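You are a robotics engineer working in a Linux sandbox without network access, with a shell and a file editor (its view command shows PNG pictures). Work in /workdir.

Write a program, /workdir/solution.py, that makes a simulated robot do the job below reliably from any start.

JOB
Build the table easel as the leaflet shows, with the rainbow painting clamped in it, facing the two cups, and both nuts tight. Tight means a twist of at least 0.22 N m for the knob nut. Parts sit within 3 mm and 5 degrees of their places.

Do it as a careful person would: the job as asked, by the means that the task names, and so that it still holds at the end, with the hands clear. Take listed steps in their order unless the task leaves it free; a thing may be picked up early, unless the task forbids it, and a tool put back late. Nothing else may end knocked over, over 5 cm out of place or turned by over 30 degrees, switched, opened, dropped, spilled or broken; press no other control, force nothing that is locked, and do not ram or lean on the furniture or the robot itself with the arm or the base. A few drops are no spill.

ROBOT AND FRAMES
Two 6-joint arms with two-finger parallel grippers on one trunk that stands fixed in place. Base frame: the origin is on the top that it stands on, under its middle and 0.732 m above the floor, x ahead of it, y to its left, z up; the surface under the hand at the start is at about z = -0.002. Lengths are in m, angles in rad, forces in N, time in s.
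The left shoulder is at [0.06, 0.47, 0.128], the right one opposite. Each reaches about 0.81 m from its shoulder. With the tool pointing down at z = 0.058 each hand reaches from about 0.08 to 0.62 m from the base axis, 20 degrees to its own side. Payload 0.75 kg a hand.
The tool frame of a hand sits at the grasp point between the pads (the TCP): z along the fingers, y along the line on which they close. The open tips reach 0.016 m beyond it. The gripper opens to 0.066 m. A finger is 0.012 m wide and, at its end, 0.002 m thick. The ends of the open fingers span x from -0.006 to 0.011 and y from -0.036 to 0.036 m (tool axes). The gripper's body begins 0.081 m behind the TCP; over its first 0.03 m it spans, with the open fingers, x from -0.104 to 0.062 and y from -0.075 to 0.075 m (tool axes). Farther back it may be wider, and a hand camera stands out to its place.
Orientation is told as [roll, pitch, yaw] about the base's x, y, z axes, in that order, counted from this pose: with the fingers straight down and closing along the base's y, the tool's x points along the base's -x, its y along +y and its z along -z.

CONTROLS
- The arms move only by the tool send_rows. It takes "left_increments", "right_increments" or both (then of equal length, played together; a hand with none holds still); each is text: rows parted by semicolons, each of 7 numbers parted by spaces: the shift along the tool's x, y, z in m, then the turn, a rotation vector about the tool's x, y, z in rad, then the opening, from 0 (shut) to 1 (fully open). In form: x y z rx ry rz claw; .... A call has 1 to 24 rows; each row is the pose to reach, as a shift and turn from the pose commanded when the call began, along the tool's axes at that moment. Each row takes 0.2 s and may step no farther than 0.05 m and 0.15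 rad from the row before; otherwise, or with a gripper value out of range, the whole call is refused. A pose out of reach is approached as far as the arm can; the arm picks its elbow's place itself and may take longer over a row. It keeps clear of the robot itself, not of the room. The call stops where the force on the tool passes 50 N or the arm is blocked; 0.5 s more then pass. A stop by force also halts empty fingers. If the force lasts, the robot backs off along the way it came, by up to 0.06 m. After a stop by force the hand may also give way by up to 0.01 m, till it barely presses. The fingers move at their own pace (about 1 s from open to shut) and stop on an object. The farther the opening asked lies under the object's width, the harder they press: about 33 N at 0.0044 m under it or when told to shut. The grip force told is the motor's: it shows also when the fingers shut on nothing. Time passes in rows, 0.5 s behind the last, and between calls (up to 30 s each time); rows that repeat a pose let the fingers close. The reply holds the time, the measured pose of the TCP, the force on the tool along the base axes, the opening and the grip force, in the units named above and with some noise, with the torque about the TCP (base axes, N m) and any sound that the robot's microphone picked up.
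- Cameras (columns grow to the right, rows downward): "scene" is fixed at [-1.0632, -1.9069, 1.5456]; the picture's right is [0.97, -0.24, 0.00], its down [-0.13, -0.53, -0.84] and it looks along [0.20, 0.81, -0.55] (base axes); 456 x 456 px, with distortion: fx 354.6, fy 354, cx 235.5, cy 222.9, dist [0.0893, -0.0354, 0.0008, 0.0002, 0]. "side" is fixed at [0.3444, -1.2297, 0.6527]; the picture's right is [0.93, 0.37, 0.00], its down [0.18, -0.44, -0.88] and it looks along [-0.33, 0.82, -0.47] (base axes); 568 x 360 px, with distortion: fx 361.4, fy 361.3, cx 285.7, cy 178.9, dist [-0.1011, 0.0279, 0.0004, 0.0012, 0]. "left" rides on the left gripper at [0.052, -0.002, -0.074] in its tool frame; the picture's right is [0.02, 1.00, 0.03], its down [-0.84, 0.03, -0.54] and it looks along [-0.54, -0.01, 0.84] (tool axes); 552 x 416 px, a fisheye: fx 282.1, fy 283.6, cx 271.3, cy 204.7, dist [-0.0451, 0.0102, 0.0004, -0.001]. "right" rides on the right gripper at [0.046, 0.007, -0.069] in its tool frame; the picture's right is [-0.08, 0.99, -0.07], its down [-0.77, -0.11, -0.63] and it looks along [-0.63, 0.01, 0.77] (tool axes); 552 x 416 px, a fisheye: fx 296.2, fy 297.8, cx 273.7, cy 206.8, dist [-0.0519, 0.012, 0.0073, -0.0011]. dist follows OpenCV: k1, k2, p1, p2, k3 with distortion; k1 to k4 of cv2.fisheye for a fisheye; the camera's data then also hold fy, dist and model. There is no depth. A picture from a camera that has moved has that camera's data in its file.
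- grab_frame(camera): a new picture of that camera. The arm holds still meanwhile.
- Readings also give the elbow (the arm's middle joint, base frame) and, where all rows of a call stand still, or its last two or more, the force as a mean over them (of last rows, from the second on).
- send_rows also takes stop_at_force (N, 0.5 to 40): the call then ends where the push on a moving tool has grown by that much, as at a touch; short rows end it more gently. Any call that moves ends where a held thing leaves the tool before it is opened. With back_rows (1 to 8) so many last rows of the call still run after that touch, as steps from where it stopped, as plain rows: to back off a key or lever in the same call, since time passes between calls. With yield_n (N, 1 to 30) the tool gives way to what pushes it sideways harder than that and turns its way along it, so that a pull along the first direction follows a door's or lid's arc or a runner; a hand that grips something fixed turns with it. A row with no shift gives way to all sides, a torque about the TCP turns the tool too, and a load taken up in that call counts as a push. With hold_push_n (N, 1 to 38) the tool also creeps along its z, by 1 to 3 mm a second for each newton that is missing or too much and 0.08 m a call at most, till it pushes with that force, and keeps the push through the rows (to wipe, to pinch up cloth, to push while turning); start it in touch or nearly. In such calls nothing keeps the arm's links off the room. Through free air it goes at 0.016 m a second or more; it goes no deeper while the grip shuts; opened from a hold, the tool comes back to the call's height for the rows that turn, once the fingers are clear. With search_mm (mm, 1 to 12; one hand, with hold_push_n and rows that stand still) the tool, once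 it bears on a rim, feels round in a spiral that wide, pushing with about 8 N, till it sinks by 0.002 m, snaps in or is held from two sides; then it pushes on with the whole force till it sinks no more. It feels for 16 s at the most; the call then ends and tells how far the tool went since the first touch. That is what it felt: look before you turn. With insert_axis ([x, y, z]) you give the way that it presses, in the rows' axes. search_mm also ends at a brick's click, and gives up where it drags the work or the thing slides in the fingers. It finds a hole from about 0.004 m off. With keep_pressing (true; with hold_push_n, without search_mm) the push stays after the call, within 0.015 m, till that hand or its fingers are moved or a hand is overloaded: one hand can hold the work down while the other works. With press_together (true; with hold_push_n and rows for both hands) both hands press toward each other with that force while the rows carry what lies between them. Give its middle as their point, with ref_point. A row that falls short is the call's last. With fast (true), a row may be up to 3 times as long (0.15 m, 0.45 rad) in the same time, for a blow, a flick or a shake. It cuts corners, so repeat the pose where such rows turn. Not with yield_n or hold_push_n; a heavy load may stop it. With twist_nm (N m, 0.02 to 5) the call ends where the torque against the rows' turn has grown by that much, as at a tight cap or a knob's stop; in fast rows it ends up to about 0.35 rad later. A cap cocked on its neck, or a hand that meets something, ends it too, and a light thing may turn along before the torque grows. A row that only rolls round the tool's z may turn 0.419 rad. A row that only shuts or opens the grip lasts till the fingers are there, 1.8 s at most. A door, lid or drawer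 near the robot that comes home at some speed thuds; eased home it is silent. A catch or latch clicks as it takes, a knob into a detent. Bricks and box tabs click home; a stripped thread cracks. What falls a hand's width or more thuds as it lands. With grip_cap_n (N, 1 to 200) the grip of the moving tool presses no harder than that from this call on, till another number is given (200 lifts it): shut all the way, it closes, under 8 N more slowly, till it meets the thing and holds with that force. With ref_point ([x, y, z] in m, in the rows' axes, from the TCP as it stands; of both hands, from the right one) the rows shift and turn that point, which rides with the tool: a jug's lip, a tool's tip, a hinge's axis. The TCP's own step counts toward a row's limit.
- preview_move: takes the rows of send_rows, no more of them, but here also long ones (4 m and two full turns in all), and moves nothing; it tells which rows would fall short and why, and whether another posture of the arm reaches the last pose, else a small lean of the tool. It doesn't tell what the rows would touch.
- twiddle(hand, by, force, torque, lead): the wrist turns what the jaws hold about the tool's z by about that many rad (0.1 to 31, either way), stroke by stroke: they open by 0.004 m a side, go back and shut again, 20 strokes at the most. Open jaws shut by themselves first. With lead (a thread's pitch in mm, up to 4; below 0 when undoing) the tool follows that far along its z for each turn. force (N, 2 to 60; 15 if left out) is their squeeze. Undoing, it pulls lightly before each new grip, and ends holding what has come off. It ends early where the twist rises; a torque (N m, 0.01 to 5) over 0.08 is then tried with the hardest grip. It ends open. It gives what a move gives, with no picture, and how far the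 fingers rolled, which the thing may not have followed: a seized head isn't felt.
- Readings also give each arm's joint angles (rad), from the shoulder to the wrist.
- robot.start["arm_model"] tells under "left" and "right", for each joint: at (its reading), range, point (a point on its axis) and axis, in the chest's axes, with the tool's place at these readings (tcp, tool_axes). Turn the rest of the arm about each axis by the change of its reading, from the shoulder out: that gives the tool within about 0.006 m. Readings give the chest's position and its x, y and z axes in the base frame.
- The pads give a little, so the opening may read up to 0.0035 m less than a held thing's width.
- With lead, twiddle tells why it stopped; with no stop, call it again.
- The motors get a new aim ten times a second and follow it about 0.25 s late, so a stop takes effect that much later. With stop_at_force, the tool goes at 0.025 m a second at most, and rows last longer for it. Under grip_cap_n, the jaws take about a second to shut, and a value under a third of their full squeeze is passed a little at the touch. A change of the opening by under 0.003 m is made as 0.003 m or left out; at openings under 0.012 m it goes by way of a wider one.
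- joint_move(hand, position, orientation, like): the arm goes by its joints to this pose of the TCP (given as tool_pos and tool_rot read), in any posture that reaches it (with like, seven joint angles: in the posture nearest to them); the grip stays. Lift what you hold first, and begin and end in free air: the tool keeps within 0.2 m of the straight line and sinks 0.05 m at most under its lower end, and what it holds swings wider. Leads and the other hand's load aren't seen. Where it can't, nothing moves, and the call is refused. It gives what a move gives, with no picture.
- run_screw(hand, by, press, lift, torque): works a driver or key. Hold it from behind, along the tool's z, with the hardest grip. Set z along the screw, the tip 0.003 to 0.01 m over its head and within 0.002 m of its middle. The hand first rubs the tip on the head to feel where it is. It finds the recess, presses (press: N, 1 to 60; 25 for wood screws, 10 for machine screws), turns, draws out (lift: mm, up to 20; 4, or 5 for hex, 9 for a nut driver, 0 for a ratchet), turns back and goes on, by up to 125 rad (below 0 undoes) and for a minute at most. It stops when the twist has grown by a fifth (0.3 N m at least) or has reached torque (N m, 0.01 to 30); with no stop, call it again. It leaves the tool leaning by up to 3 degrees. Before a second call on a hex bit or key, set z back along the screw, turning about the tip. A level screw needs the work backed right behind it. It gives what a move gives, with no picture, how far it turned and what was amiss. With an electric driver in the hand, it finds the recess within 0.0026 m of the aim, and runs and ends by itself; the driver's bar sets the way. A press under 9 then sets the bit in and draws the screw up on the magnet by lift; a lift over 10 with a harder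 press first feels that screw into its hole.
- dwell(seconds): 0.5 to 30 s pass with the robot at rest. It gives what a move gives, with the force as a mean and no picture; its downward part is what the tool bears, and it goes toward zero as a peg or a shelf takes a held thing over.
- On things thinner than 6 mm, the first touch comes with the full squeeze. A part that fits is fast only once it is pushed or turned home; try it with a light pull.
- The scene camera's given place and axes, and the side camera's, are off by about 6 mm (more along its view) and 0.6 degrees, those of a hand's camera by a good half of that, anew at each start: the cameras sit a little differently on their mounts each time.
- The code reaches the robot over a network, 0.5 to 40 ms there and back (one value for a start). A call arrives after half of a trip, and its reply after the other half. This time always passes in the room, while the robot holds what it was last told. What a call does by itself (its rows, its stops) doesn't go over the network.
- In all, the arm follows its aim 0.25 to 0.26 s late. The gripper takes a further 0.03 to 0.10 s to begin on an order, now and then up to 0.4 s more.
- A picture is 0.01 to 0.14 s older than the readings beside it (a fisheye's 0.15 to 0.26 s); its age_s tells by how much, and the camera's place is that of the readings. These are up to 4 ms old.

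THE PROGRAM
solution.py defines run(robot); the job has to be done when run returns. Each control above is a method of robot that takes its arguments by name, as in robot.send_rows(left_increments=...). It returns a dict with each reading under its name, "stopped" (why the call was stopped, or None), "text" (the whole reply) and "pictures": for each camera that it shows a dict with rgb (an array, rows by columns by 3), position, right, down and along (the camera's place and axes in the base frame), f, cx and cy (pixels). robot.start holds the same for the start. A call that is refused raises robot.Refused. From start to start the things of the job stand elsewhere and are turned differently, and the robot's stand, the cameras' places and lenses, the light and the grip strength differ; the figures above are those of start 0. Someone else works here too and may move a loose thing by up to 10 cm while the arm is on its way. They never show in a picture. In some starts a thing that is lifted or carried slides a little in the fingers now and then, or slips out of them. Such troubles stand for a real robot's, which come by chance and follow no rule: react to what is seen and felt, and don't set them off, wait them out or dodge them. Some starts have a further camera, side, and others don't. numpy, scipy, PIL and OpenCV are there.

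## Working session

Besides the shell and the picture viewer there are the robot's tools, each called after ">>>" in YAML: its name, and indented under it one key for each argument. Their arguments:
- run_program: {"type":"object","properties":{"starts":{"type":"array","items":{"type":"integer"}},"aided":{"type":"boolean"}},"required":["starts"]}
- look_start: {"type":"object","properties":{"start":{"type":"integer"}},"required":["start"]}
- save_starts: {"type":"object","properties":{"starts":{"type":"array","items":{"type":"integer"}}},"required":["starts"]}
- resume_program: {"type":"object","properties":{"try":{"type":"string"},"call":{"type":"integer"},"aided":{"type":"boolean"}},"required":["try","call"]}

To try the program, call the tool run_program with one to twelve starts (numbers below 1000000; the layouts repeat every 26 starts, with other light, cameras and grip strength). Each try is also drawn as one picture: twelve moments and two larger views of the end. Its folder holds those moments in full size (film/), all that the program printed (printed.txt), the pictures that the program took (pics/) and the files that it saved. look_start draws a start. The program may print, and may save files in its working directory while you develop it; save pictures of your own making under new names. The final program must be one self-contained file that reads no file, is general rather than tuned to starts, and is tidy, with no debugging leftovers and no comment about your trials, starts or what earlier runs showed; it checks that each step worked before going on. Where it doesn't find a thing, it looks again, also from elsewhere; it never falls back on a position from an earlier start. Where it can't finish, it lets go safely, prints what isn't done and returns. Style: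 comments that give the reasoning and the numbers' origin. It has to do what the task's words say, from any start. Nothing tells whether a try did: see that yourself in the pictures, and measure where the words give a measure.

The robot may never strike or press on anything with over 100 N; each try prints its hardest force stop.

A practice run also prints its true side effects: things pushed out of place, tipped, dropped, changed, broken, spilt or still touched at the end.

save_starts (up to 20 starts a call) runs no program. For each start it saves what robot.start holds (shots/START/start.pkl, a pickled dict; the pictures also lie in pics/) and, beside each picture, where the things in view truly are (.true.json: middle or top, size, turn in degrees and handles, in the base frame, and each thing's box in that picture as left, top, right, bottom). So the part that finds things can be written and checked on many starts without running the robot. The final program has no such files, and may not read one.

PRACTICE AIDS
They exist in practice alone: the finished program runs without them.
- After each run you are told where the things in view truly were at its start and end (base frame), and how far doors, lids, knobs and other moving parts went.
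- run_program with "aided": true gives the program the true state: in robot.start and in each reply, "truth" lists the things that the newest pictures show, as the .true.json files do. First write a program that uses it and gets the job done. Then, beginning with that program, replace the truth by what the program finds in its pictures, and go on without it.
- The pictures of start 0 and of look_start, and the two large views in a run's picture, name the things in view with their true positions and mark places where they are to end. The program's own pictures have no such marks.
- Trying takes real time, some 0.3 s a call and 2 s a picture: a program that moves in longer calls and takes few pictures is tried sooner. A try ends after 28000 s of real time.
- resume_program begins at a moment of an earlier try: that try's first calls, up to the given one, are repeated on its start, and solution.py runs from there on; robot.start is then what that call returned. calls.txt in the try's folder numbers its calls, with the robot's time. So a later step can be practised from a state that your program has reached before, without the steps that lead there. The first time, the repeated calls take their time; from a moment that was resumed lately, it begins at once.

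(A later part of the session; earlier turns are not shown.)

```bash
cd /workdir && cat src/e_*.py src/f_*.py
```

```text
# ----------------------------------------------------------------------------
# What is known: one Kalman filter over the arms' errors, the kit's size and all poses.
# Its frame is the base frame, levelled and lowered so that z = 0 is the table's top.
# ----------------------------------------------------------------------------

class Belief:
    def __init__(self):
        self.cov, self.members = np.zeros((0, 0)), []
        self.stand = Numbers(self, [0, 0, 6 * MM, 0.002, 0.002, 0])     # "up to about 1 cm higher or lower"
        self.growth = Numbers(self, [0.045])                            # sizes differ "by some percent"
        self.things, self.fixed = [], []

    @property
    def size(self):
        return 1 + self.growth.value[0]

    def enrol(self, member, n):
        member.index = len(self.cov) + np.arange(n)
        self.cov = np.pad(self.cov, (0, n))
        self.members.append(member)

    def loosen(self, member, cov, keep=1.0):
        """Add doubt about a member; with keep = 0 all that was known of it goes first."""
        self.cov[:, member.index] *= keep
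        self.cov[member.index] *= np.reshape(keep, (-1, 1))
        self.cov[np.ix_(member.index, member.index)] += cov

    def row(self, *terms):
        """A Jacobian over the whole state from (member, block) pairs."""
        J = np.zeros((len(terms[0][1]), len(self.cov)))
        for member, block in terms:
            J[:, member.index] += block
        return J

    def learn(self, A, information, pull):
        """Kalman update by a measurement of A x, given in information form."""
        across = self.cov @ A.T
        gain = across @ np.linalg.inv(np.eye(len(A)) + information @ A @ across)
        self.cov = self.cov - gain @ information @ across.T
        self.cov = (self.cov + self.cov.T) / 2
        step = gain @ pull
        for member in self.members:
            member.correct(step[member.index])

    def save(self):
        return self.cov.copy(), [dict(vars(member)) for member in self.members]

    def restore(self, saved):
        self.cov = saved[0].copy()
        for member, state in zip(self.members, saved[1]):
            vars(member).update(state)

    def bodies(self, but=()):
        return self.fixed + [thing.body for thing in self.things if thing.known and thing not in but]


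class Numbers:
    def __init__(self, belief, sigma):
        self.sigma, self.value = np.array(sigma, float), np.zeros(len(sigma))
        belief.enrol(self, len(sigma))
        belief.loosen(self, np.diag(self.sigma ** 2))

    def correct(self, step):
        self.value = self.value + step

    @property
    def T(self):
        return small(self.value)


def small(step):
    return pose(rot(step[3:6]), step[:3])


class Thing:
    """A rigid thing. Its pose is kept against its parent: the table (None), a hand or the base."""

    def __init__(self, belief, name, shape, growth=None):
        self.belief, self.name, self.shape = belief, name, shape
        self.growth = growth or belief.growth
        self.parent, self.value, self.known = None, np.eye(4), False
        belief.enrol(self, 6)
        belief.things.append(self)

    def correct(self, step):
        self.value = self.value @ small(step)

    @property
    def T(self):
        return self.value if self.parent is None else self.parent.T @ self.value

    @property
    def body(self):
        return Body(self.shape, self.T, 1 + self.growth.value[0])

    def jacobian(self):
        J = self.belief.row((self, twists(self.T)))
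        return J if self.parent is None else J + self.parent.jacobian()

    def put(self, T, cov, parent=None):
        """Start afresh at this pose; cov is in the thing's own axes."""
        self.parent, self.known = parent, True
        self.value = T if parent is None else inv(parent.T) @ T
        self.belief.loosen(self, cov, keep=0)

    def level(self, T=None):
        """A frame at the thing's middle with the table's axes, told in the thing's own."""
        return pose((self.T if T is None else T)[:3, :3].T, self.shape.middle)

    def may_have_moved(self, mm, degrees):
        """A loose thing slides on the table, a held one between the pads; a fitted one may shift any way."""
        if self.parent is None:
            doubt = spread((mm, mm, 0), (0, 0, degrees), self.level())
        elif isinstance(self.parent, ArmModel):
            doubt = spread((mm, 0, mm), (degrees / 6, degrees, degrees / 10), inv(self.value) @ shift(*PAD))
        else:
            doubt = spread(mm / 2, degrees / 2, self.level())
        self.belief.loosen(self, doubt)


class ArmModel:
    """Where an arm truly is, given what its motors read."""

    def __init__(self, belief, start, side):
        self.belief, self.side = belief, side
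        self.kin = Kinematics(start["arm_model"][side], np.array(start["chest position"]))
        # Most of the "2 to 6 degrees" is a steady offset of each joint, largest at the wrist.
        self.offset = Numbers(belief, [0.025, 0.02, 0.02, 0.06, 0.04, 0.07])
        self.sag = Numbers(belief, [0, 0.02, 0.03, 0.03, 0.03, 0])       # rad per m of lever under gravity
        self.foot = Numbers(belief, [1.5 * MM] * 3 + [0.004, 0.004, 0])
        self.bracket = Numbers(belief, [3 * MM] * 3 + [0.004] * 3)
        self.drift = Numbers(belief, [0.001] * 3 + [0.002] * 3)          # the rest; it changes with posture
        self.tick = Numbers(belief, [0.0006] * 6)                        # readings come in steps of 0.0015 rad
        self.q = self.drift.q = self.kin.from_reading(start[side + "_joint angles"])
        self.width = start[side + "_width"]
        camera = start["pictures"][side]
        axes = Rotation.from_matrix(np.column_stack([camera["right"], camera["down"], camera["along"]]))
        read = pose(from_rpy(start[side + "_tool_rot"]), start[side + "_tool_pos"])
        self.told_mount = inv(read) @ pose(axes.as_matrix(), camera["position"])

    @property
    def mount(self):
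        return self.told_mount @ self.bracket.T

    @property
    def root(self):
        shoulder = shift(*self.kin.shoulder)
        return self.belief.stand.T @ shoulder @ self.foot.T @ inv(shoulder)

    def levers(self, q):
        """Each joint's lever to a weight in the hand."""
        J = self.kin.joint_twists(q)
        return -J[2] - np.cross(J[3:].T, apply(self.kin.forward(q), -0.1 * Z))[:, 2]

    def error(self, q):
        return self.offset.value + self.sag.value * self.levers(q) + self.drift.value + self.tick.value

    def true_pose(self, q):
        return self.root @ self.kin.forward(q + self.error(q))

    @property
    def T(self):
        return self.true_pose(self.q)

    @property
    def posture(self):
        return self.q + self.error(self.q)

    def postures(self, T):
        """True joint angles for true poses, and their margin to the limits."""
        return self.kin.solve(inv(self.root) @ T)

    def jacobian(self, q=None):
        q = self.q if q is None else q
        J = self.kin.joint_twists(q + self.error(q))
        return self.belief.row((self.belief.stand, np.eye(6)), (self.foot, twists(shift(*self.kin.shoulder))),
                               (self.offset, J), (self.sag, J * self.levers(q)), (self.drift, J), (self.tick, J))

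    def assume(self, q):
        """Forget as much of the passing errors as going to this reading changes."""
        for numbers, keep in ((self.tick, 1.0 * (abs(q - self.drift.q) < 5e-4)),
                              (self.drift, math.exp(-norm(q - self.drift.q) / 0.7))):
            numbers.value = numbers.value * keep
            self.belief.loosen(numbers, np.diag((1 - keep ** 2) * numbers.sigma ** 2), keep)
        self.drift.q = q

    def hand_balls(self, width):
        finger = FINGER_BALLS + [0, width / 2, 0, 0]
        camera = np.r_[apply(self.mount, -0.009 * Z), 0.013]
        return np.vstack([finger, finger * [1, -1, 1, 1], HAND_BALLS, camera])

    def balls(self, postures, width):
        """The whole arm as balls: centres for each true posture, and radii."""
        T, elbow, wrist, _ = self.kin.chain(np.atleast_2d(postures))
        hand = self.hand_balls(width)
        along = np.linspace(0, 0.9, 8)[:, None]
        centres = [hand[:, :3] @ T[:, :3, :3].transpose(0, 2, 1) + T[:, None, :3, 3]]
        centres += [elbow[:, None] + along * (end - elbow)[:, None] for end in (wrist, self.kin.shoulder)]
        return apply(self.root, np.concatenate(centres, 1)), np.r_[hand[:, 3], [0.038] * 8, [0.06] * 8]


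# ----------------------------------------------------------------------------
# Pictures, and fitting a shape's edges to them
# ----------------------------------------------------------------------------

def sample(image, pixels):
    flat = pixels.reshape(-1, pixels.shape[-2], 2).astype(np.float32)
    values = cv2.remap(image, flat, None, cv2.INTER_LINEAR, borderMode=cv2.BORDER_REPLICATE)
    return values.reshape(pixels.shape[:-1] + image.shape[2:])


def ramp(value, zero, one):
    return np.clip((value - zero) / (one - zero), 0, 1)


# The materials by brightness, red over green and green over blue (see Picture.tones). The ramps end at
# the extremes measured on lit and shaded faces, and begin about half way to the nearest other material.
LOOKS = {
    WOOD: lambda light, rg, gb: ramp(rg + gb, 0.12, 0.24) * ramp(rg, 0.55, 0.45) * ramp(light, -1.1, -0.75),
    BROWN: lambda light, rg, gb: ramp(rg, 0.04, 0.11) * ramp(rg, 0.5, 0.38) * ramp(light, -0.2, -0.4),
    RED: lambda light, rg, gb: ramp(rg, 0.3, 0.5),
    BLACK: lambda light, rg, gb: ramp(light, -0.35, -0.6) * ramp(abs(rg), 0.2, 0.1) * ramp(gb, 0.25, 0.12),
    STEEL: lambda light, rg, gb: ramp(abs(rg), 0.2, 0.1) * ramp(abs(gb + 0.04), 0.28, 0.17),
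    YELLOW: lambda light, rg, gb: ramp(gb, 0.25, 0.42),
    BLUE: lambda light, rg, gb: ramp(np.minimum(gb, rg + gb), -0.2, -0.35),
    PALE: lambda light, rg, gb: ramp(abs(rg), 0.16, 0.08) * ramp(abs(gb), 0.3, 0.18) * ramp(light, -1.0, -0.7),
}
RIM = 1.03      # rad from the lens's axis; beyond it the corners are black


class Picture:
    """One frame of a hand's fisheye camera."""

    def __init__(self, data, arm, other_balls):
        self.arm, self.q, self.width, self.other_balls = arm, arm.q, arm.width, other_balls
        self.rgb = np.asarray(data["rgb"], np.float32)
        self.focal, self.centre = np.array([data["f"], data["fy"]]), np.array([data["cx"], data["cy"]])
        self.bend = np.r_[np.asarray(data["dist"])[::-1], 1]
        self.limit = np.array(self.rgb.shape[1::-1]) - 1
        self.cache = {}

    def locate(self):
        """Bring the camera's pose up to date with all that has been learnt."""
        self.pose = self.arm.true_pose(self.q) @ self.arm.mount
        self.eye = self.pose[:3, 3]
        return self

    def lens(self, points):
        """Pixels of points given in the camera's axes."""
        off = np.maximum(np.hypot(points[..., 0], points[..., 1]), 1e-9)
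        angle = np.minimum(np.arctan2(off, points[..., 2]), 1.5)
        return self.centre + self.focal * points[..., :2] * (angle * np.polyval(self.bend, angle ** 2) / off)[..., None]

    def project(self, points):
        return self.lens(apply(inv(self.pose), points))

    def rays(self, pixels):
        flat = (pixels - self.centre) / self.focal
        angle = bent = np.maximum(np.linalg.norm(flat, axis=-1), 1e-9)
        for _ in range(5):
            angle = bent / np.polyval(self.bend, angle ** 2)
        return np.c_[flat * (np.sin(angle) / bent)[:, None], np.cos(angle)] @ self.pose[:3, :3].T

    def cell(self, pixels):
        whole = np.clip(pixels + 0.5, 0, self.limit).astype(int)
        return whole[..., 1], whole[..., 0]

    def cached(method):
        def once(self, *key):
            if (method, key) not in self.cache:
                self.cache[method, key] = method(self, *key)
            return self.cache[method, key]
        return once

    @cached
    def sight(self):
        """How far each pixel sees before the robot itself, or the lens's rim, is in the way."""
        depth = np.zeros(self.rgb.shape[:2], np.float32)
        cv2.circle(depth, self.centre.astype(int), int(RIM * self.focal[0]), 9, -1)
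        depth[:3] = depth[-3:] = depth[:, :3] = depth[:, -3:] = 0
        centres, radii = self.other_balls
        far = np.linalg.norm(centres - self.eye, axis=1)
        arm = np.full_like(depth, 9)
        for i in np.argsort(-far):
            size = self.focal[0] * math.asin(min(1, radii[i] / far[i]))
            cv2.circle(arm, self.project(centres[i]).astype(int), int(1.1 * size + 3), far[i] - radii[i], -1)
        steps = np.linspace(0, len(FINGER) - 1, 13)
        z, *sides = [np.interp(steps, np.arange(len(FINGER)), column) for column in FINGER.T]
        for sign in (-1, 1):
            rings = np.stack([np.c_[x, sign * (y + self.width / 2), z] for x in sides[:2] for y in sides[2:]], 1)
            pixels = self.lens(apply(inv(self.arm.mount), rings)).astype(np.int32)
            for i in range(len(steps) - 1):
                hull = cv2.convexHull(pixels[i:i + 2].reshape(-1, 2))
                cv2.fillConvexPoly(arm, hull, 0)
                cv2.polylines(arm, [hull], True, 0, 8)
        return np.minimum(depth, arm)

    def shows(self, points):
        return np.linalg.norm(points - self.eye, axis=-1) < self.sight()[self.cell(self.project(points))]

    @cached
    def tones(self):
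        """Logs of brightness, red over green and green over blue, each against the bare table."""
        logs = np.log(cv2.GaussianBlur(self.rgb, (0, 0), 0.8) + 6) - self.arm.tint
        light = logs.max(2)
        light -= np.percentile(light[self.sight() > 1], 75) if (self.sight() > 1).any() else 0
        return light, logs[..., 0] - logs[..., 1], logs[..., 1] - logs[..., 2]

    @cached
    def likeness(self, stuff):
        """0 to 1 for each pixel: could it show this material?"""
        return LOOKS[stuff](*self.tones()).astype(np.float32)

    @cached
    def ink(self):
        """0 to 1 for each pixel: is it darker or more coloured than the white round it?"""
        white = np.log(cv2.GaussianBlur(self.rgb.min(2), (0, 0), 1.2) + 6)
        return ramp(cv2.morphologyEx(white, cv2.MORPH_CLOSE, np.ones((61, 61))) - white, 0.12, 0.35)

    @cached
    def edges(self):
        """Thinned edge pixels, and the direction across each."""
        smooth = cv2.GaussianBlur(16 * np.sqrt(self.rgb), (0, 0), 0.9)
        gx, gy = cv2.Sobel(smooth, -1, 1, 0), cv2.Sobel(smooth, -1, 0, 1)
        across = 0.5 * np.arctan2(2 * (gx * gy).sum(2), (gx * gx - gy * gy).sum(2))
        size = np.sqrt((gx * gx + gy * gy).sum(2))
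        thin = cv2.Canny(*[(size * f(across)).astype(np.int16) for f in (np.cos, np.sin)], 22, 40, L2gradient=True)
        return thin > 0, across

    @cached
    def edge_distance(self, stuff):
        """For 12 directions: how far is the next edge that has this material on that side?"""
        thin, across = self.edges()
        pixels = np.argwhere(thin & (self.sight() > 0))[:, ::-1]
        across, maps = across[self.cell(pixels)], []
        for angle in np.arange(12) * math.pi / 6:
            beside = self.likeness(stuff)[self.cell(pixels + 2.2 * np.array([math.cos(angle), math.sin(angle)]))]
            blank = np.ones(thin.shape, np.uint8)
            blank[self.cell(pixels[(abs(np.cos(across - angle)) > 0.88) & (beside > 0.3)])] = 0
            maps.append((4 * np.minimum(cv2.distanceTransform(blank, cv2.DIST_L2, 3), 63)).astype(np.uint8))
        return np.array(maps)      # in quarter pixels


class Outline:
    """Points on those edges of a body that a picture should show."""

    def __init__(self, picture, body, others):
        self.picture, shape = picture, body.shape
        facing = (shape.faces * (body.local(picture.eye) - shape.points)[:, None]).sum(2) > 0
        crease = facing.all(1) & ((shape.faces[:, 0] * shape.faces[:, 1]).sum(1) < 0.6)
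        k = np.flatnonzero((facing.sum(1) == 1) | crease)
        k = k[picture.shows(body.world(shape.points[k]))]
        cells = (picture.project(body.world(shape.points[k])) / 3).astype(int)     # one point in 3 pixels
        k = k[np.unique(cells @ [2000, 2] + crease[k], return_index=True)[1]]
        self.points, self.along, self.side = shape.points[k], shape.along[k], np.ones(len(k))
        self.place(body)
        to = body.world(self.points) - picture.eye
        far = np.linalg.norm(to, axis=1)
        rays = [unit(to)] + [picture.rays(self.pixels + step * self.normals) for step in (1.8, -1.8)]
        depth, stuff, normal, sunk, which = [a.reshape(3, len(k), *a.shape[1:])
                                             for a in cast([body] + others, picture.eye, np.vstack(rays))]
        # Each normal is made to point at the body's own outer face. A crease counts only if both faces show.
        miss = abs(np.minimum(depth[1:], 9) - far)
        own = np.einsum("snk,nfk->snf", normal[1:], shape.faces[k] @ body.T[:3, :3].T).max(2) > 0.5
        own = (which[1:] == 0) & (own | (miss < 0.02 * far) & ~crease[k])
        miss = np.where(own, miss + sunk[1:] - 0.01 * crease[k] * normal[1:, :, 2], 9)
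        inner = miss.argmin(0)
        keep = (depth[0] > far - 0.4 * MM) & np.where(crease[k], own.all(0), own.any(0))
        self.stuff = stuff[1 + inner, np.arange(len(k))][keep]
        # Where the same material lies on both sides an edge may well be too faint to find. The table is pale.
        stuff[stuff == NOTHING] = PALE
        self.faint = ((stuff[1] == stuff[2]) & (sunk[1] == sunk[2]))[keep]
        self.points, self.along, self.side = self.points[keep], self.along[keep], (1 - 2 * inner)[keep]
        self.place(body)

    def place(self, body):
        """Pixels, normals, and how a shift, turn or growth of the body moves each point along its normal."""
        view = inv(self.picture.pose) @ body.T
        points = self.points * body.size
        self.pixels = self.picture.lens(apply(view, points))
        slope = np.stack([self.picture.lens(apply(view, points + 1e-5 * e)) - self.pixels for e in np.eye(3)], 2) / 1e-5
        self.tangents = unit(np.einsum("nij,nj->ni", slope, self.along))
        self.normals = self.tangents[:, ::-1] * [-1, 1] * self.side[:, None]
        pull = np.einsum("ni,nij->nj", self.normals, slope)
        self.J = np.c_[pull, np.cross(points, pull), (pull * self.points).sum(1)]

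    def worth(self, root):
        """Each point's share in fixing the pose, so that a rail's ends and holes count as much as its sides."""
        J = self.J @ root * np.where(self.faint, 0.4, 1)[:, None]
        share = np.sqrt(np.einsum("ni,ij,nj->n", J, np.linalg.inv(J.T @ J + 4 * np.eye(7)), J)) + 1e-9
        return share / share.sum()

    def search(self, reach):
        """Offset to the likeliest edge along each normal, and a weight from 0 to 1."""
        steps = np.arange(-reach - 2, reach + 2.01, 0.5)
        line = self.pixels[:, None] + self.normals[:, None] * steps[:, None]
        profile = np.mean([sample(self.picture.rgb, line + a * self.tangents[:, None]) for a in (-1, 0, 1)], 0)
        slope = 2 * np.linalg.norm(ndimage.gaussian_filter1d(profile, 1.3, axis=1, order=1), axis=2)
        fits = np.zeros(slope.shape)
        for stuff in set(self.stuff):
            some = self.stuff == stuff
            fits[some] = sample(self.picture.likeness(stuff), line[some] + 2 * self.normals[some, None])
        contrast = slope * np.sqrt(150 / (profile.max(2) + 10))
        weight = contrast ** 2 / (contrast ** 2 + 14 ** 2) * (0.15 + 0.85 * fits)
        peak = (slope[:, 1:-1] > slope[:, 2:]) & (slope[:, 1:-1] >= slope[:, :-2])
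        score = peak * (weight * contrast ** 0.3 * np.exp(-0.5 * (steps / reach) ** 2))[:, 1:-1]
        i, j = np.arange(len(score)), score.argmax(1) + 1
        before, at, after = slope[i, j - 1], slope[i, j], slope[i, j + 1]
        offset = steps[j] + 0.25 * (before - after) / np.minimum(before - 2 * at + after, -1e-6)
        # Blur acts on light, not on its coded value, so edges seem 0.2 pixels off toward their dark side.
        offset += 0.2 * np.sign((profile[i, j + 1] - profile[i, j - 1]).sum(1))
        return np.where(peak.any(1), offset, 0), weight[i, j] * peak.any(1)


class Fit:
    """The pose and size of a thing that explain a picture best, given how unsure both are.

    quality is the share of its outline that was found, from 0 to 1; count is the number of edge points.
    """

    def __init__(self, picture, thing):
        picture.arm.assume(picture.q)
        self.picture, self.thing, belief = picture.locate(), thing, thing.belief
        arm, self.start, self.others = picture.arm, thing.body, belief.bodies(but=[thing])
        camera = arm.jacobian(picture.q) + belief.row((arm.bracket, twists(picture.pose)))
        self.A = np.vstack([twists(inv(thing.T)) @ (thing.jacobian() - camera), belief.row((thing.growth, [[1.0]]))])
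        # Errors of the shapes and the lens are common to all points of a fit and don't average out.
        self.floor = np.pad(spread(0.12, 0.1, shift(*thing.shape.middle)), (0, 1)) + np.diag([0] * 6 + [0.002 ** 2])
        self.root = np.linalg.cholesky(self.A @ belief.cov @ self.A.T + self.floor)
        self.quality, self.x = 0.0, np.zeros(7)       # x: the change of pose, in standard deviations
        outline = Outline(picture, self.start, self.others)
        self.count = len(outline.points)
        if self.count >= 12:
            doubt = np.percentile(np.linalg.norm(outline.J @ self.root, axis=1), 85)
            if doubt > 1.2:
                self.sweep(outline, doubt)
            self.refine()

    def body(self):
        step = self.root @ self.x
        return Body(self.start.shape, self.start.T @ small(step), self.start.size + step[6])

    def sweep(self, outline, doubt):
        """Random search: keep the best poses, scatter ever more closely about them."""
        random = np.random.default_rng(0)
        k = np.searchsorted(np.cumsum(outline.worth(self.root)), (np.arange(100) + 0.5) / 100)
        view = inv(self.picture.pose) @ self.start.T
        J = outline.J[k] @ self.root
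        n = int(np.clip(150 * doubt, 300, 3000))
        guesses = random.normal(size=(n, 7)) * 1.4 * np.linspace(0, 1, n)[:, None] ** 0.4
        for blur in np.geomspace(np.clip(doubt / 2.5, 1.5, 8), 1.2, 3 if doubt < 4 else 6):
            steps = guesses @ self.root.T
            R = (view[:3, :3] @ rots(steps[:, 3:6])).transpose(0, 2, 1)
            points = outline.points[k] @ R * (self.start.size + steps[:, 6, None, None]) + apply(view, steps[:, None, :3])
            pixels = self.picture.lens(points)
            tangents = (self.picture.lens(points + 1e-4 * outline.along[k] @ R) - pixels) * outline.side[k, None]
            ways = np.round(np.arctan2(tangents[..., 0], -tangents[..., 1]) * 6 / math.pi).astype(int) % 12
            rows, columns = self.picture.cell(pixels)
            far = np.zeros(ways.shape)
            for stuff in set(outline.stuff[k]):
                some = outline.stuff[k] == stuff
                far[:, some] = self.picture.edge_distance(stuff)[ways[:, some], rows[:, some], columns[:, some]] / 4
            found = np.where(self.picture.sight()[rows, columns] > 0, 1 / (1 + (far / blur) ** 2), 0.3)
            best = guesses[np.argsort(0.004 * (guesses ** 2).sum(1) - found.mean(1))[:20]]
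            scatter = np.linalg.cholesky(np.linalg.inv(4 * np.eye(7) + J.T @ J / (len(k) * (0.45 * blur) ** 2)))
            guesses = np.vstack([best, np.repeat(best, 20, 0) + random.normal(size=(400, 7)) @ scatter.T])
        self.x = best[0]

    def refine(self):
        for reach in (4, 3, 2.5, 1.5):
            if reach in (4, 2.5):
                outline = Outline(self.picture, self.body(), self.others)
            outline.place(self.body())
            self.count = len(outline.points)
            if self.count < 12:
                return
            offset, seen = outline.search(reach)
            J = outline.J @ self.root
            target = offset + J @ self.x
            for _ in range(4):
                # Edges scatter by about 0.4 pixels, but neighbours err alike: count each as 0.8.
                weight = seen * np.where(outline.faint, 0.3, 1) / (1 + (3 * (target - J @ self.x) / reach) ** 2) / 0.8 ** 2
                self.x = np.linalg.solve(J.T * weight @ J + np.eye(7), J.T * weight @ target)
        self.information, self.pull = outline.J.T * weight @ outline.J, outline.J.T * weight @ target
        found = ramp(seen, 0.1, 0.35) * ramp(abs(target - J @ self.x), 1.5, 0.7)
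        worth = outline.worth(np.diag([0.01] * 3 + [0.1] * 3 + [0])) * np.where(outline.faint, 0.3 + 0.7 * found, 1)
        self.quality, self.outline = float(found @ worth / worth.sum()), outline

    def colour_match(self):
        """The share of the thing's visible faces that look like their material."""
        picture, pixels = self.picture, self.outline.pixels
        random = np.random.default_rng(0)
        a, b = pixels[random.integers(len(pixels), size=(2, 300))]
        pixels = a + random.random((300, 1)) * (b - a)
        depth, stuff, _, sunk, which = cast([self.body()] + self.others, picture.eye, picture.rays(pixels))
        shown = (which == 0) & ~sunk & (depth < picture.sight()[picture.cell(pixels)])
        alike = sum(picture.likeness(s)[picture.cell(pixels[shown & (stuff == s)])].sum() for s in set(stuff[shown]))
        return (alike + 1) / (shown.sum() + 1)

    def accept(self):
        damp = np.linalg.inv(np.eye(7) + self.information @ self.floor)
        self.thing.belief.learn(self.A, damp @ self.information, damp @ self.pull)


def learn_camera(arm, pictures):
    """Take the table's colour, and the camera's place against the fingers, from pictures with the hand open."""
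    picture, belief = pictures[0].locate(), arm.belief
    grey = np.median([p.rgb.mean(2) for p in pictures], 0).astype(np.float32)
    share = np.linspace(0.12, 0.88, 14)[:, None, None]
    ends = np.concatenate([(FINGER_EDGES[:, ::sign] + picture.width / 2 * Y) * [1, sign, 1] for sign in (1, -1)])
    points = (ends[:, 0] + share * (ends[:, 1] - ends[:, 0])).reshape(-1, 3)
    along = np.tile(unit(ends[:, 1] - ends[:, 0]), (len(share), 1))

    def pixels(x, ahead=0.0):
        return picture.lens(apply(inv(arm.mount @ small(x)), points + ahead * along))

    x = np.zeros(6)
    for reach in (36, 24, 14, 8, 4, 3):
        normals = unit(pixels(x, 1e-4) - pixels(x))[:, ::-1] * [-1, 1]
        steps = np.arange(-reach, reach + 0.01, 0.25)
        profile = sample(grey, pixels(x)[:, None] + normals[:, None] * steps[:, None])
        J = np.column_stack([((pixels(x + 1e-5 * e) - pixels(x)) * normals).sum(1) / 1e-5 for e in np.eye(6)])
        target = steps[ndimage.gaussian_filter1d(profile, 4, axis=1, order=1).argmax(1)] + J @ x
        for _ in range(5):
            weight = 1 / (1 + (6 * (target - J @ x) / reach) ** 2) / 2.0 ** 2
            x = np.linalg.solve(J.T * weight @ J + np.diag(arm.bracket.sigma ** -2), J.T * weight @ target)
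    belief.learn(belief.row((arm.bracket, np.eye(6))), J.T * weight @ J, J.T * weight @ target)

    # The bare table is most of what is seen looking down.
    grid = np.mgrid[0:picture.limit[0]:6, 0:picture.limit[1]:6].reshape(2, -1).T
    below = [p.rgb[p.cell(grid)][(p.locate().rays(grid)[:, 2] < -0.7) & (p.sight()[p.cell(grid)] > 1)] for p in pictures]
    logs = np.log(np.vstack(below) + 6)
    logs = logs[logs.min(1) > np.median(logs.min(1))]
    arm.tint = np.median(logs - logs.mean(1, keepdims=True), 0)
```

```bash
cd /workdir && cat src/g_*.py src/h_*.py
```

```text
# ----------------------------------------------------------------------------
# Finding things on the table
# ----------------------------------------------------------------------------

class Rest:
    """A way for a shape to lie: which of its axes is up, and the mm between it and the table.

    rough says how unsure that is (mm of height, degrees of tilt); turns is how often its outline
    repeats in a full turn (0: it is round).
    """

    def __init__(self, shape, up=Z, lift=0, rough=(0.3, 0.3), turns=1):
        self.shape, self.rough, self.turns = shape, rough, turns
        self.R = frame(up, X if abs(up[0]) < 0.9 else Z).T
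        self.lift = lift * MM - ((shape.corners - shape.middle) @ self.R[2]).min()
        # Its edges as seen from straight above: place, inward direction and material.
        tops = shape.faces @ self.R[2] > 0.05
        k = np.flatnonzero(tops.sum(1) == 1)
        inward = -unit(shape.faces[k, tops[k].argmin(1)] @ self.R.T * [1, 1, 0])
        to = shape.points[k] + 0.6 * MM * inward @ self.R - 99 * self.R[2]
        depth, stuff, _, _ = shape.cast(99 * self.R[2], unit(to))
        shown = abs(depth - np.linalg.norm(to, axis=1)) < 4 * MM
        points, inward = (shape.points[k][shown] - shape.middle) @ self.R.T, inward[shown]
        J = np.c_[inward[:, :2], np.cross(points, inward)[:, 2] / shape.radius]
        share = np.sqrt(np.einsum("ni,ij,nj->n", J, np.linalg.inv(J.T @ J + np.eye(3)), J))
        k = np.searchsorted(np.cumsum(share) / share.sum(), (np.arange(48) + 0.5) / 48)
        self.points, self.stuff, self.ways = points[k], stuff[shown][k], np.arctan2(inward[k, 1], inward[k, 0])

    def at(self, xy, yaw, size):
        R = rot(yaw * Z) @ self.R
        return pose(R, np.r_[xy, self.lift * size] - R @ self.shape.middle * size)

    def put(self, thing, T, mm, degrees):
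        doubt = (mm, mm, self.rough[0]), (self.rough[1], self.rough[1], degrees if self.turns else 0.1)
        thing.put(T, spread(*doubt, thing.level(T)))


class Chart:
    """Pictures laid over a grid on the table. What lies at the chosen height adds up; the rest smears out."""

    def __init__(self, pictures, low, high, cell=2.5 * MM):
        self.pictures, self.cell, self.layers = pictures, cell, {}
        self.grid = np.moveaxis(np.mgrid[low[0]:high[0]:cell, low[1]:high[1]:cell], 0, -1).astype(np.float32)

    def views(self, height, slant=2.1):
        """For each picture: its pixel for each cell, the cells it shows from near enough, and their distance."""
        points = np.dstack([self.grid, np.full(self.grid.shape[:2], height)])
        for picture in self.pictures:
            pixels = picture.locate().project(points)
            far = np.linalg.norm(points - picture.eye, axis=2)
            shown = far < np.minimum(picture.sight()[picture.cell(pixels)], slant * (picture.eye[2] - height))
            yield picture, pixels, shown, far[shown]

    def read(self, layer, points):
        """A layer's values under points; its rim goes on beyond the grid."""
        cells = np.clip((points[..., :2] - self.grid[0, 0]) / self.cell + 0.5, 0, np.array(layer.shape) - 1).astype(int)
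        return layer[cells[..., 0], cells[..., 1]]

    def edges(self, stuff, height):
        """For 12 directions, 0 to 1 in each cell: is there an edge with the material on that side?"""
        if (stuff, height) not in self.layers:
            weights = np.ones(self.grid.shape[:2], np.float32)
            total = np.array([0.15 * weights] * 12)
            for picture, pixels, shown, far in self.views(height):
                along_x, along_y = [g[shown] for g in np.gradient(pixels, axis=(0, 1))]
                cells, weight = picture.cell(pixels[shown]), far ** -3
                weights[shown] += weight
                for i, angle in enumerate(np.arange(12) * math.pi / 6):
                    tangent = math.cos(angle) * along_y - math.sin(angle) * along_x
                    way = np.round(np.arctan2(tangent[:, 0], -tangent[:, 1]) * 6 / math.pi).astype(int) % 12
                    off = picture.edge_distance(stuff)[(way, *cells)] * far / (4 * picture.focal[0] * 1.2 * self.cell)
                    total[i][shown] += weight / (1 + off ** 2)
            self.layers[stuff, height] = total / weights
        return self.layers[stuff, height]

    def candidates(self, rest, size, most):
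        """The poses at which a resting shape's outline fits best, with their scores."""
        heights = np.round((rest.points[:, 2] + rest.lift) * size / (4 * MM)) * 4 * MM
        pad, (rows, columns) = int(rest.shape.radius * size / self.cell) + 1, self.grid.shape[:2]
        layers = {key: np.pad(self.edges(*key), ((0, 0), (pad, pad), (pad, pad))) for key in set(zip(rest.stuff, heights))}
        yaws = np.arange(0, 2 * math.pi / rest.turns, min(0.2, 2.2 / pad)) if rest.turns else [0]
        peaks = []
        for yaw in yaws:
            score = np.zeros((rows, columns), np.float32)
            places = np.round(rest.points @ rot(yaw * Z).T * size / self.cell).astype(int) + pad
            ways = np.round((rest.ways + yaw) * 6 / math.pi).astype(int) % 12
            for (i, j, _), way, *key in zip(places, ways, rest.stuff, heights):
                score += layers[tuple(key)][way, i:i + rows, j:j + columns]
            top = np.flatnonzero(score >= cv2.dilate(score, np.ones((9, 9))))
            peaks += [(score.flat[k] / len(ways), self.grid.reshape(-1, 2)[k], yaw)
                      for k in top[np.argsort(-score.flat[top])[:most]]]
        chosen = []
        for score, xy, yaw in sorted(peaks, key=lambda peak: -peak[0]):
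            if len(chosen) < most and all(norm(xy - p) > 10 * self.cell or abs(wrap(yaw - a)) > 0.7 for _, p, a in chosen):
                chosen.append((score, xy, yaw))
        return [(score, rest, rest.at(xy, yaw, size)) for score, xy, yaw in chosen]


def prominence(picture, body):
    """How much of a body a picture shows, and how large."""
    points = body.world(body.shape.points[::len(body.shape.points) // 40])
    return picture.locate().shows(points).mean() ** 2 / norm(body.middle - picture.eye)


def examine(thing, pictures, most=4):
    """Fit a thing in the pictures that show it best and learn from them. Tells, from 0 to 1, how well it fits."""
    found = total = 0.0
    for picture in sorted(pictures, key=lambda p: -prominence(p, thing.body))[:most]:
        fit = Fit(picture, thing)
        if fit.count >= 12:
            found, total = found + fit.count * fit.quality * fit.colour_match(), total + fit.count
            if found < 0.3 * total:
                break
            if fit.quality > 0.55:
                fit.accept()
    return found / (total + 8)


def choose(thing, candidates, pictures, mm=4, least=0.5):
    """Try the candidate poses in turn and keep the best, if it fits well enough."""
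    belief = thing.belief
    before, best = belief.save(), (least, None)
    for score, rest, T in candidates:
        core = Body(thing.shape, T, belief.size).middle
        points = Body(thing.shape, T, belief.size).world(thing.shape.points[::5])
        if all((body.distance(points) < 0).mean() < 0.15 for body in belief.bodies(but=[thing])):
            rest.put(thing, T, mm, min(8, mm * MM / thing.shape.radius / DEG))
            quality = examine(thing, pictures)
            LOG(thing.name, "cand", round(float(score), 2), (core * 1e3).round(), round(heading(T[:3, :3] @ rest.R[0]) / DEG), round(quality, 2), level=2)
            if quality > best[0]:
                best = quality, belief.save()
            belief.restore(before)
    if best[1]:
        belief.restore(best[1])
    return best[0] if best[1] else 0


BENCH = (-0.05, -0.75), (0.76, 0.72)      # the part of the table that the hands can get at


def find_leaflets(pictures):
    """Leaflets are as pale as the room, so they are found by their pattern: drawings with white between them."""
    chart, layers = Chart(pictures, (0.1, -1.2), (1.1, 1.2), 8 * MM), []
    for height in DRAWING_HEIGHTS:
        total, count = np.zeros((2, *chart.grid.shape[:2]))
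        for picture, pixels, shown, _ in chart.views(height, slant=6):
            total[shown] += picture.ink()[picture.cell(pixels[shown])] - 0.5
            count += shown
        layers.append(cv2.GaussianBlur(total / (count + 0.3), (0, 0), 0.8))

    def score(guesses):
        x, y, yaw, size = guesses.T[..., None]
        total = 0
        for layer, height in zip(layers, DRAWING_HEIGHTS):
            u, v = size * np.add.outer([0, -0.043, 0.043], DRAWING_COLUMNS)[:, None], size * height * math.tan(30 * DEG)
            ink = chart.read(layer, np.stack([x + u * np.cos(yaw) - v * np.sin(yaw), y + u * np.sin(yaw) + v * np.cos(yaw)], -1))
            total += (ink[0] - ink[1:].max(0)).mean(1) / len(layers)
        return total

    random, found = np.random.default_rng(0), []
    low, high = np.array([0.3, -1, -130 * DEG, 0.9]), np.array([0.85, 1, -50 * DEG, 1.1])     # facing the robot
    everywhere = random.uniform(low, high, (150000, 4))
    everywhere = everywhere[np.argsort(-score(everywhere))]
    while len(everywhere):
        best = seek(lambda guesses: -score(guesses.clip(low, high)), everywhere[:100], (0.015, 0.015, 0.06, 0.03), random).clip(low, high)
        LOG("leaflet", score(best[None]), best)
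        if score(best[None])[0] < 0.35:
            break
        x, y, yaw, size = best
        found.append(Body(LEAFLET, shift(x, y) @ turn(yaw * Z), size))
        everywhere = everywhere[abs(everywhere[:, 1] - y) > 0.42]
    return found


class Ground:
    """Where the table is bare, leaving the kit's parts aside: not under a board, a stand or a neighbour's things."""

    def __init__(self):
        self.chart = Chart([], *BENCH, 5 * MM)
        self.votes = np.zeros(self.chart.grid.shape[:2])
        self.room = self.clutter = self.votes + 1

    def update(self, pictures, bodies):
        self.chart.pictures = pictures
        points = np.dstack([self.chart.grid, 0 * self.votes])
        for picture, pixels, shown, far in self.chart.views(0):
            light, rg, gb = [tone[picture.cell(pixels[shown])] for tone in picture.tones()]
            bare = (light > -0.45) & (abs(rg) < 0.13) & (abs(rg + gb) < 0.17)
            open_view = cast(bodies, picture.eye, unit(points[shown] - picture.eye))[4] < 0
            # A board hides some bare table from each side, so one sight of the table outweighs two of a board.
            self.votes[shown] += open_view * np.where(bare, 2.5, -1) / far ** 2
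        bare = self.votes > 0
        for body in bodies:
            if body.shape is not LEAFLET and abs(body.world(body.shape.corners)[:, 2].min()) < 2 * MM:
                bare |= (body.distance(points + 2 * MM * Z) < np.where(self.votes == 0, 25 * MM, 4 * MM))
        speck = np.ones((3, 3))
        taken = ndimage.binary_closing(ndimage.binary_opening(~bare, speck), speck, 2)
        self.room = ndimage.distance_transform_edt(~taken) * self.chart.cell
        self.clutter = ndimage.distance_transform_edt(~(taken & (self.votes < 0))) * self.chart.cell

    def room_at(self, points):
        """Distance to the next spot that isn't known to be bare."""
        return self.chart.read(self.room, points)

    def clutter_at(self, points):
        """Distance to the next spot that is known not to be bare."""
        return self.chart.read(self.clutter, points)


# ----------------------------------------------------------------------------
# Driving an arm
# ----------------------------------------------------------------------------

class Trouble(Exception):
    """A step didn't go as meant."""


class Slipped(Trouble):
    pass


OPEN = 66 * MM
# How far each joint comes to rest short of its command, in rad: by friction, and by weight
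# (a steady part, and a part per m of lever). Fitted to readings against commands.
FRICTION = np.array([5.5, 9, 8.3, 3, 2.5, 7]) / 1000
DROOP = np.array([[0, -10.5, 16, 0, -2, 0], [0, 63, -13, 117, 102, 0]]) / 1000


class Arm(ArmModel):
    """All poses and postures given to an Arm are true ones; it works out what to tell the motors."""

    def __init__(self, robot, belief, side):
        super().__init__(belief, robot.start, side)
        self.robot, self.other, self.load, self.opening = robot, None, None, OPEN
        self.release, self.lead = OPEN, np.zeros(6)
        self.lose_aim()

    def order(self, q):
        return q - self.error(q) - DROOP[0] - DROOP[1] * self.levers(q) + self.lead + self.trim

    def lose_aim(self):
        """Rows count from the last commanded pose, which isn't told: after a stop it has to be guessed."""
        self.wish, self.trim = self.posture, np.zeros(6)
        self.aim, self.aim_known = self.kin.forward(self.order(self.wish)), False

    def regain_aim(self):
        if not self.aim_known:
            self.lose_aim()
            self.call("joint_move", hand=self.side, position=self.aim[:3, 3].tolist(), orientation=to_rpy(self.aim),
                      like=self.kin.to_reading(self.order(self.wish)))
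            self.aim_known = True

    def call(self, control, **arguments):
        try:
            reply = getattr(self.robot, control)(**arguments)
        except self.robot.Refused as refusal:
            raise Trouble(f"{control} was refused: {refusal}") from None
        for arm in (self, self.other):
            arm.q, arm.width = arm.kin.from_reading(reply[arm.side + "_joint angles"]), reply[arm.side + "_width"]
        if reply["stopped"] or control == "twiddle":
            self.lose_aim()
        if self.load and (self.width < 2 * MM or "left the" in str(reply["stopped"])):
            raise Slipped(f"the {self.load.name} slipped out of the {self.side} hand")
        if reply["stopped"] and control != "twiddle":
            raise Trouble(f"the {self.side} arm was stopped: {reply['stopped']}")
        return reply

    def play(self, postures, **options):
        """One row for each posture, or more where a step would be too long for a row."""
        aims = [self.aim]
        for q in postures:
            self.lead, self.wish = np.clip(self.lead + 3 * (q - self.wish), -FRICTION, FRICTION), q
            last, aim = aims[-1], self.kin.forward(self.order(q))
            n = 1 + int(max(norm(gap(last, aim)[:3]) / 0.049, norm(gap(last, aim)[3:]) / 0.148))
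            aims += [between(last, aim, (i + 1) / n) for i in range(n)]
        for some in np.array_split(aims[1:], math.ceil(len(aims[1:]) / 24)):
            rows = [np.r_[T[:3, 3], rotvec(T), self.opening / OPEN] for T in inv(self.aim) @ some]
            self.aim = some[-1]
            text = "; ".join(" ".join(f"{value:.6f}" for value in row) for row in rows)
            self.call("send_rows", **{self.side + "_increments": text}, **options)

    def follow(self, postures, pace=1.0):
        """Through these postures, easing in and out; a pace of 1 is 0.2 m or 0.65 rad a second."""
        ends = [self.wish, *postures]
        path = np.vstack([np.linspace(a, b, 2 + int(norm(b - a) / 0.01)) for a, b in zip(ends, ends[1:])])
        T = self.kin.forward(path)
        turns = Rotation.from_matrix(T[1:, :3, :3] @ T[:-1, :3, :3].transpose(0, 2, 1)).magnitude()
        rows = np.r_[0, np.cumsum(np.maximum(np.linalg.norm(np.diff(T[:, :3, 3], axis=0), axis=1) / 0.04, turns / 0.13))]
        count = np.arange(int(rows[-1] / pace) + 3)
        share = np.cumsum(np.minimum(np.minimum(count, count[::-1]) + 1, 3))
        picked = np.array([np.interp(share / share[-1] * rows[-1], rows, joint) for joint in path.T]).T
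        # The last row is repeated so that the arm is at rest for a picture, which is 0.26 s old.
        self.play([*picked, picked[-1]])

    def line(self, start, end):
        steps = np.linspace(0, 1, 2 + int(norm(gap(start, end)[:3]) / 0.01 + norm(gap(start, end)[3:]) / 0.1))
        return self.postures(np.array([between(start, end, t) for t in steps]))

    def straight(self, T, pace=0.3):
        postures, margin = self.line(self.root @ self.kin.forward(self.wish), T)
        if margin.min() < -0.03 or abs(np.diff(postures, axis=0)).max() > 1:
            raise Trouble(f"the {self.side} arm can't reach that far")
        self.follow(postures, pace)

    def grip(self, opening, **options):
        self.opening = min(opening, OPEN)
        self.play([self.wish] * 2, **options)

    def miss(self, T, points, way):
        """How far points of the tool are from where T would put them: across a direction, and along it."""
        off = apply(T, points) - apply(self.T, points)
        return np.linalg.norm(off - np.outer(off @ way, way), axis=1).max(), abs(off @ way).max()

    def settle(self, T, way, points, within):
        """Come to rest at T, arriving along a direction, with these points of the tool that near their line.

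        Small corrections vanish in the joints' friction. So the same short approach is repeated, in which
        every joint moves, and its end is corrected by what the last one missed.
        """
        for attempt in range(10):
            q = self.postures(T)[0]
            back = self.postures(moved(T, -15 * MM * way))[0] - q
            back = np.copysign(np.maximum(abs(back), 0.012 + 2 * FRICTION), back)
            self.play([(self.wish + q + back) / 2] + [q + back * share for share in (1, 1, 0.55, 0.25, 0.08, 0, 0)])
            across, along = self.miss(T, points, way)
            if across < within * (1 + 0.1 * attempt) and along < 2 * MM:
                break
            self.trim = self.trim + (q - self.posture) * max(0.5, 0.9 ** (1 + 2 * attempt))
        LOG("settle", attempt + 1, round(across * 1e3, 1), round(along * 1e3, 1))

    def glide(self, start, way, distance, step, push=5 * MM):
        """Go on along the line from start, correcting sideways after each step. Tells how far along it got.

        The arm is a spring of about 1.5 N a mm, so it stops where its command leads by push.
        """
        sent = gap(start, self.root @ self.kin.forward(self.wish))[:3] @ way
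        while True:
            gone = gap(start, self.T)[:3] @ way
            if gone > distance - 0.6 * MM or sent - gone > push:
                return gone
            self.trim = self.trim + 0.5 * (self.postures(moved(start, way * gone))[0] - self.posture)
            more = np.clip(distance - gone, 1.5 * MM, step if sent - gone < 3 * MM else 2 * MM)
            rows = sent + more * np.linspace(0, 1, 2 + int(more / (3 * MM)))[1:]
            self.play(self.postures(np.array([moved(start, way * row) for row in rows]))[0])
            sent += more
            LOG("  glide", round(sent * 1e3, 1), (gap(start, self.T) * 1e3).round(1), level=2)

    def picture(self):
        data = self.robot.grab_frame(camera=self.side)["pictures"][self.side]
        centres, radii = self.other.balls(self.other.posture, self.other.width)
        return Picture(data, self, (centres[0], radii)).locate()

    def above(self, inward, reach=0.25, height=0.29, tilt=0, roll=0):
        """A posture with the hand high and pointing down, turned so many degrees toward the other arm."""
        R = rot(-np.sign(self.kin.shoulder[1]) * inward * DEG * Z)
        T = pose(R @ rot(-tilt * DEG * Y) @ TOOL_DOWN @ rot(roll * DEG * Z), self.kin.shoulder * [1, 1, 0] + R @ [reach, 0, height])
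        return self.kin.solve(T)[0]
```

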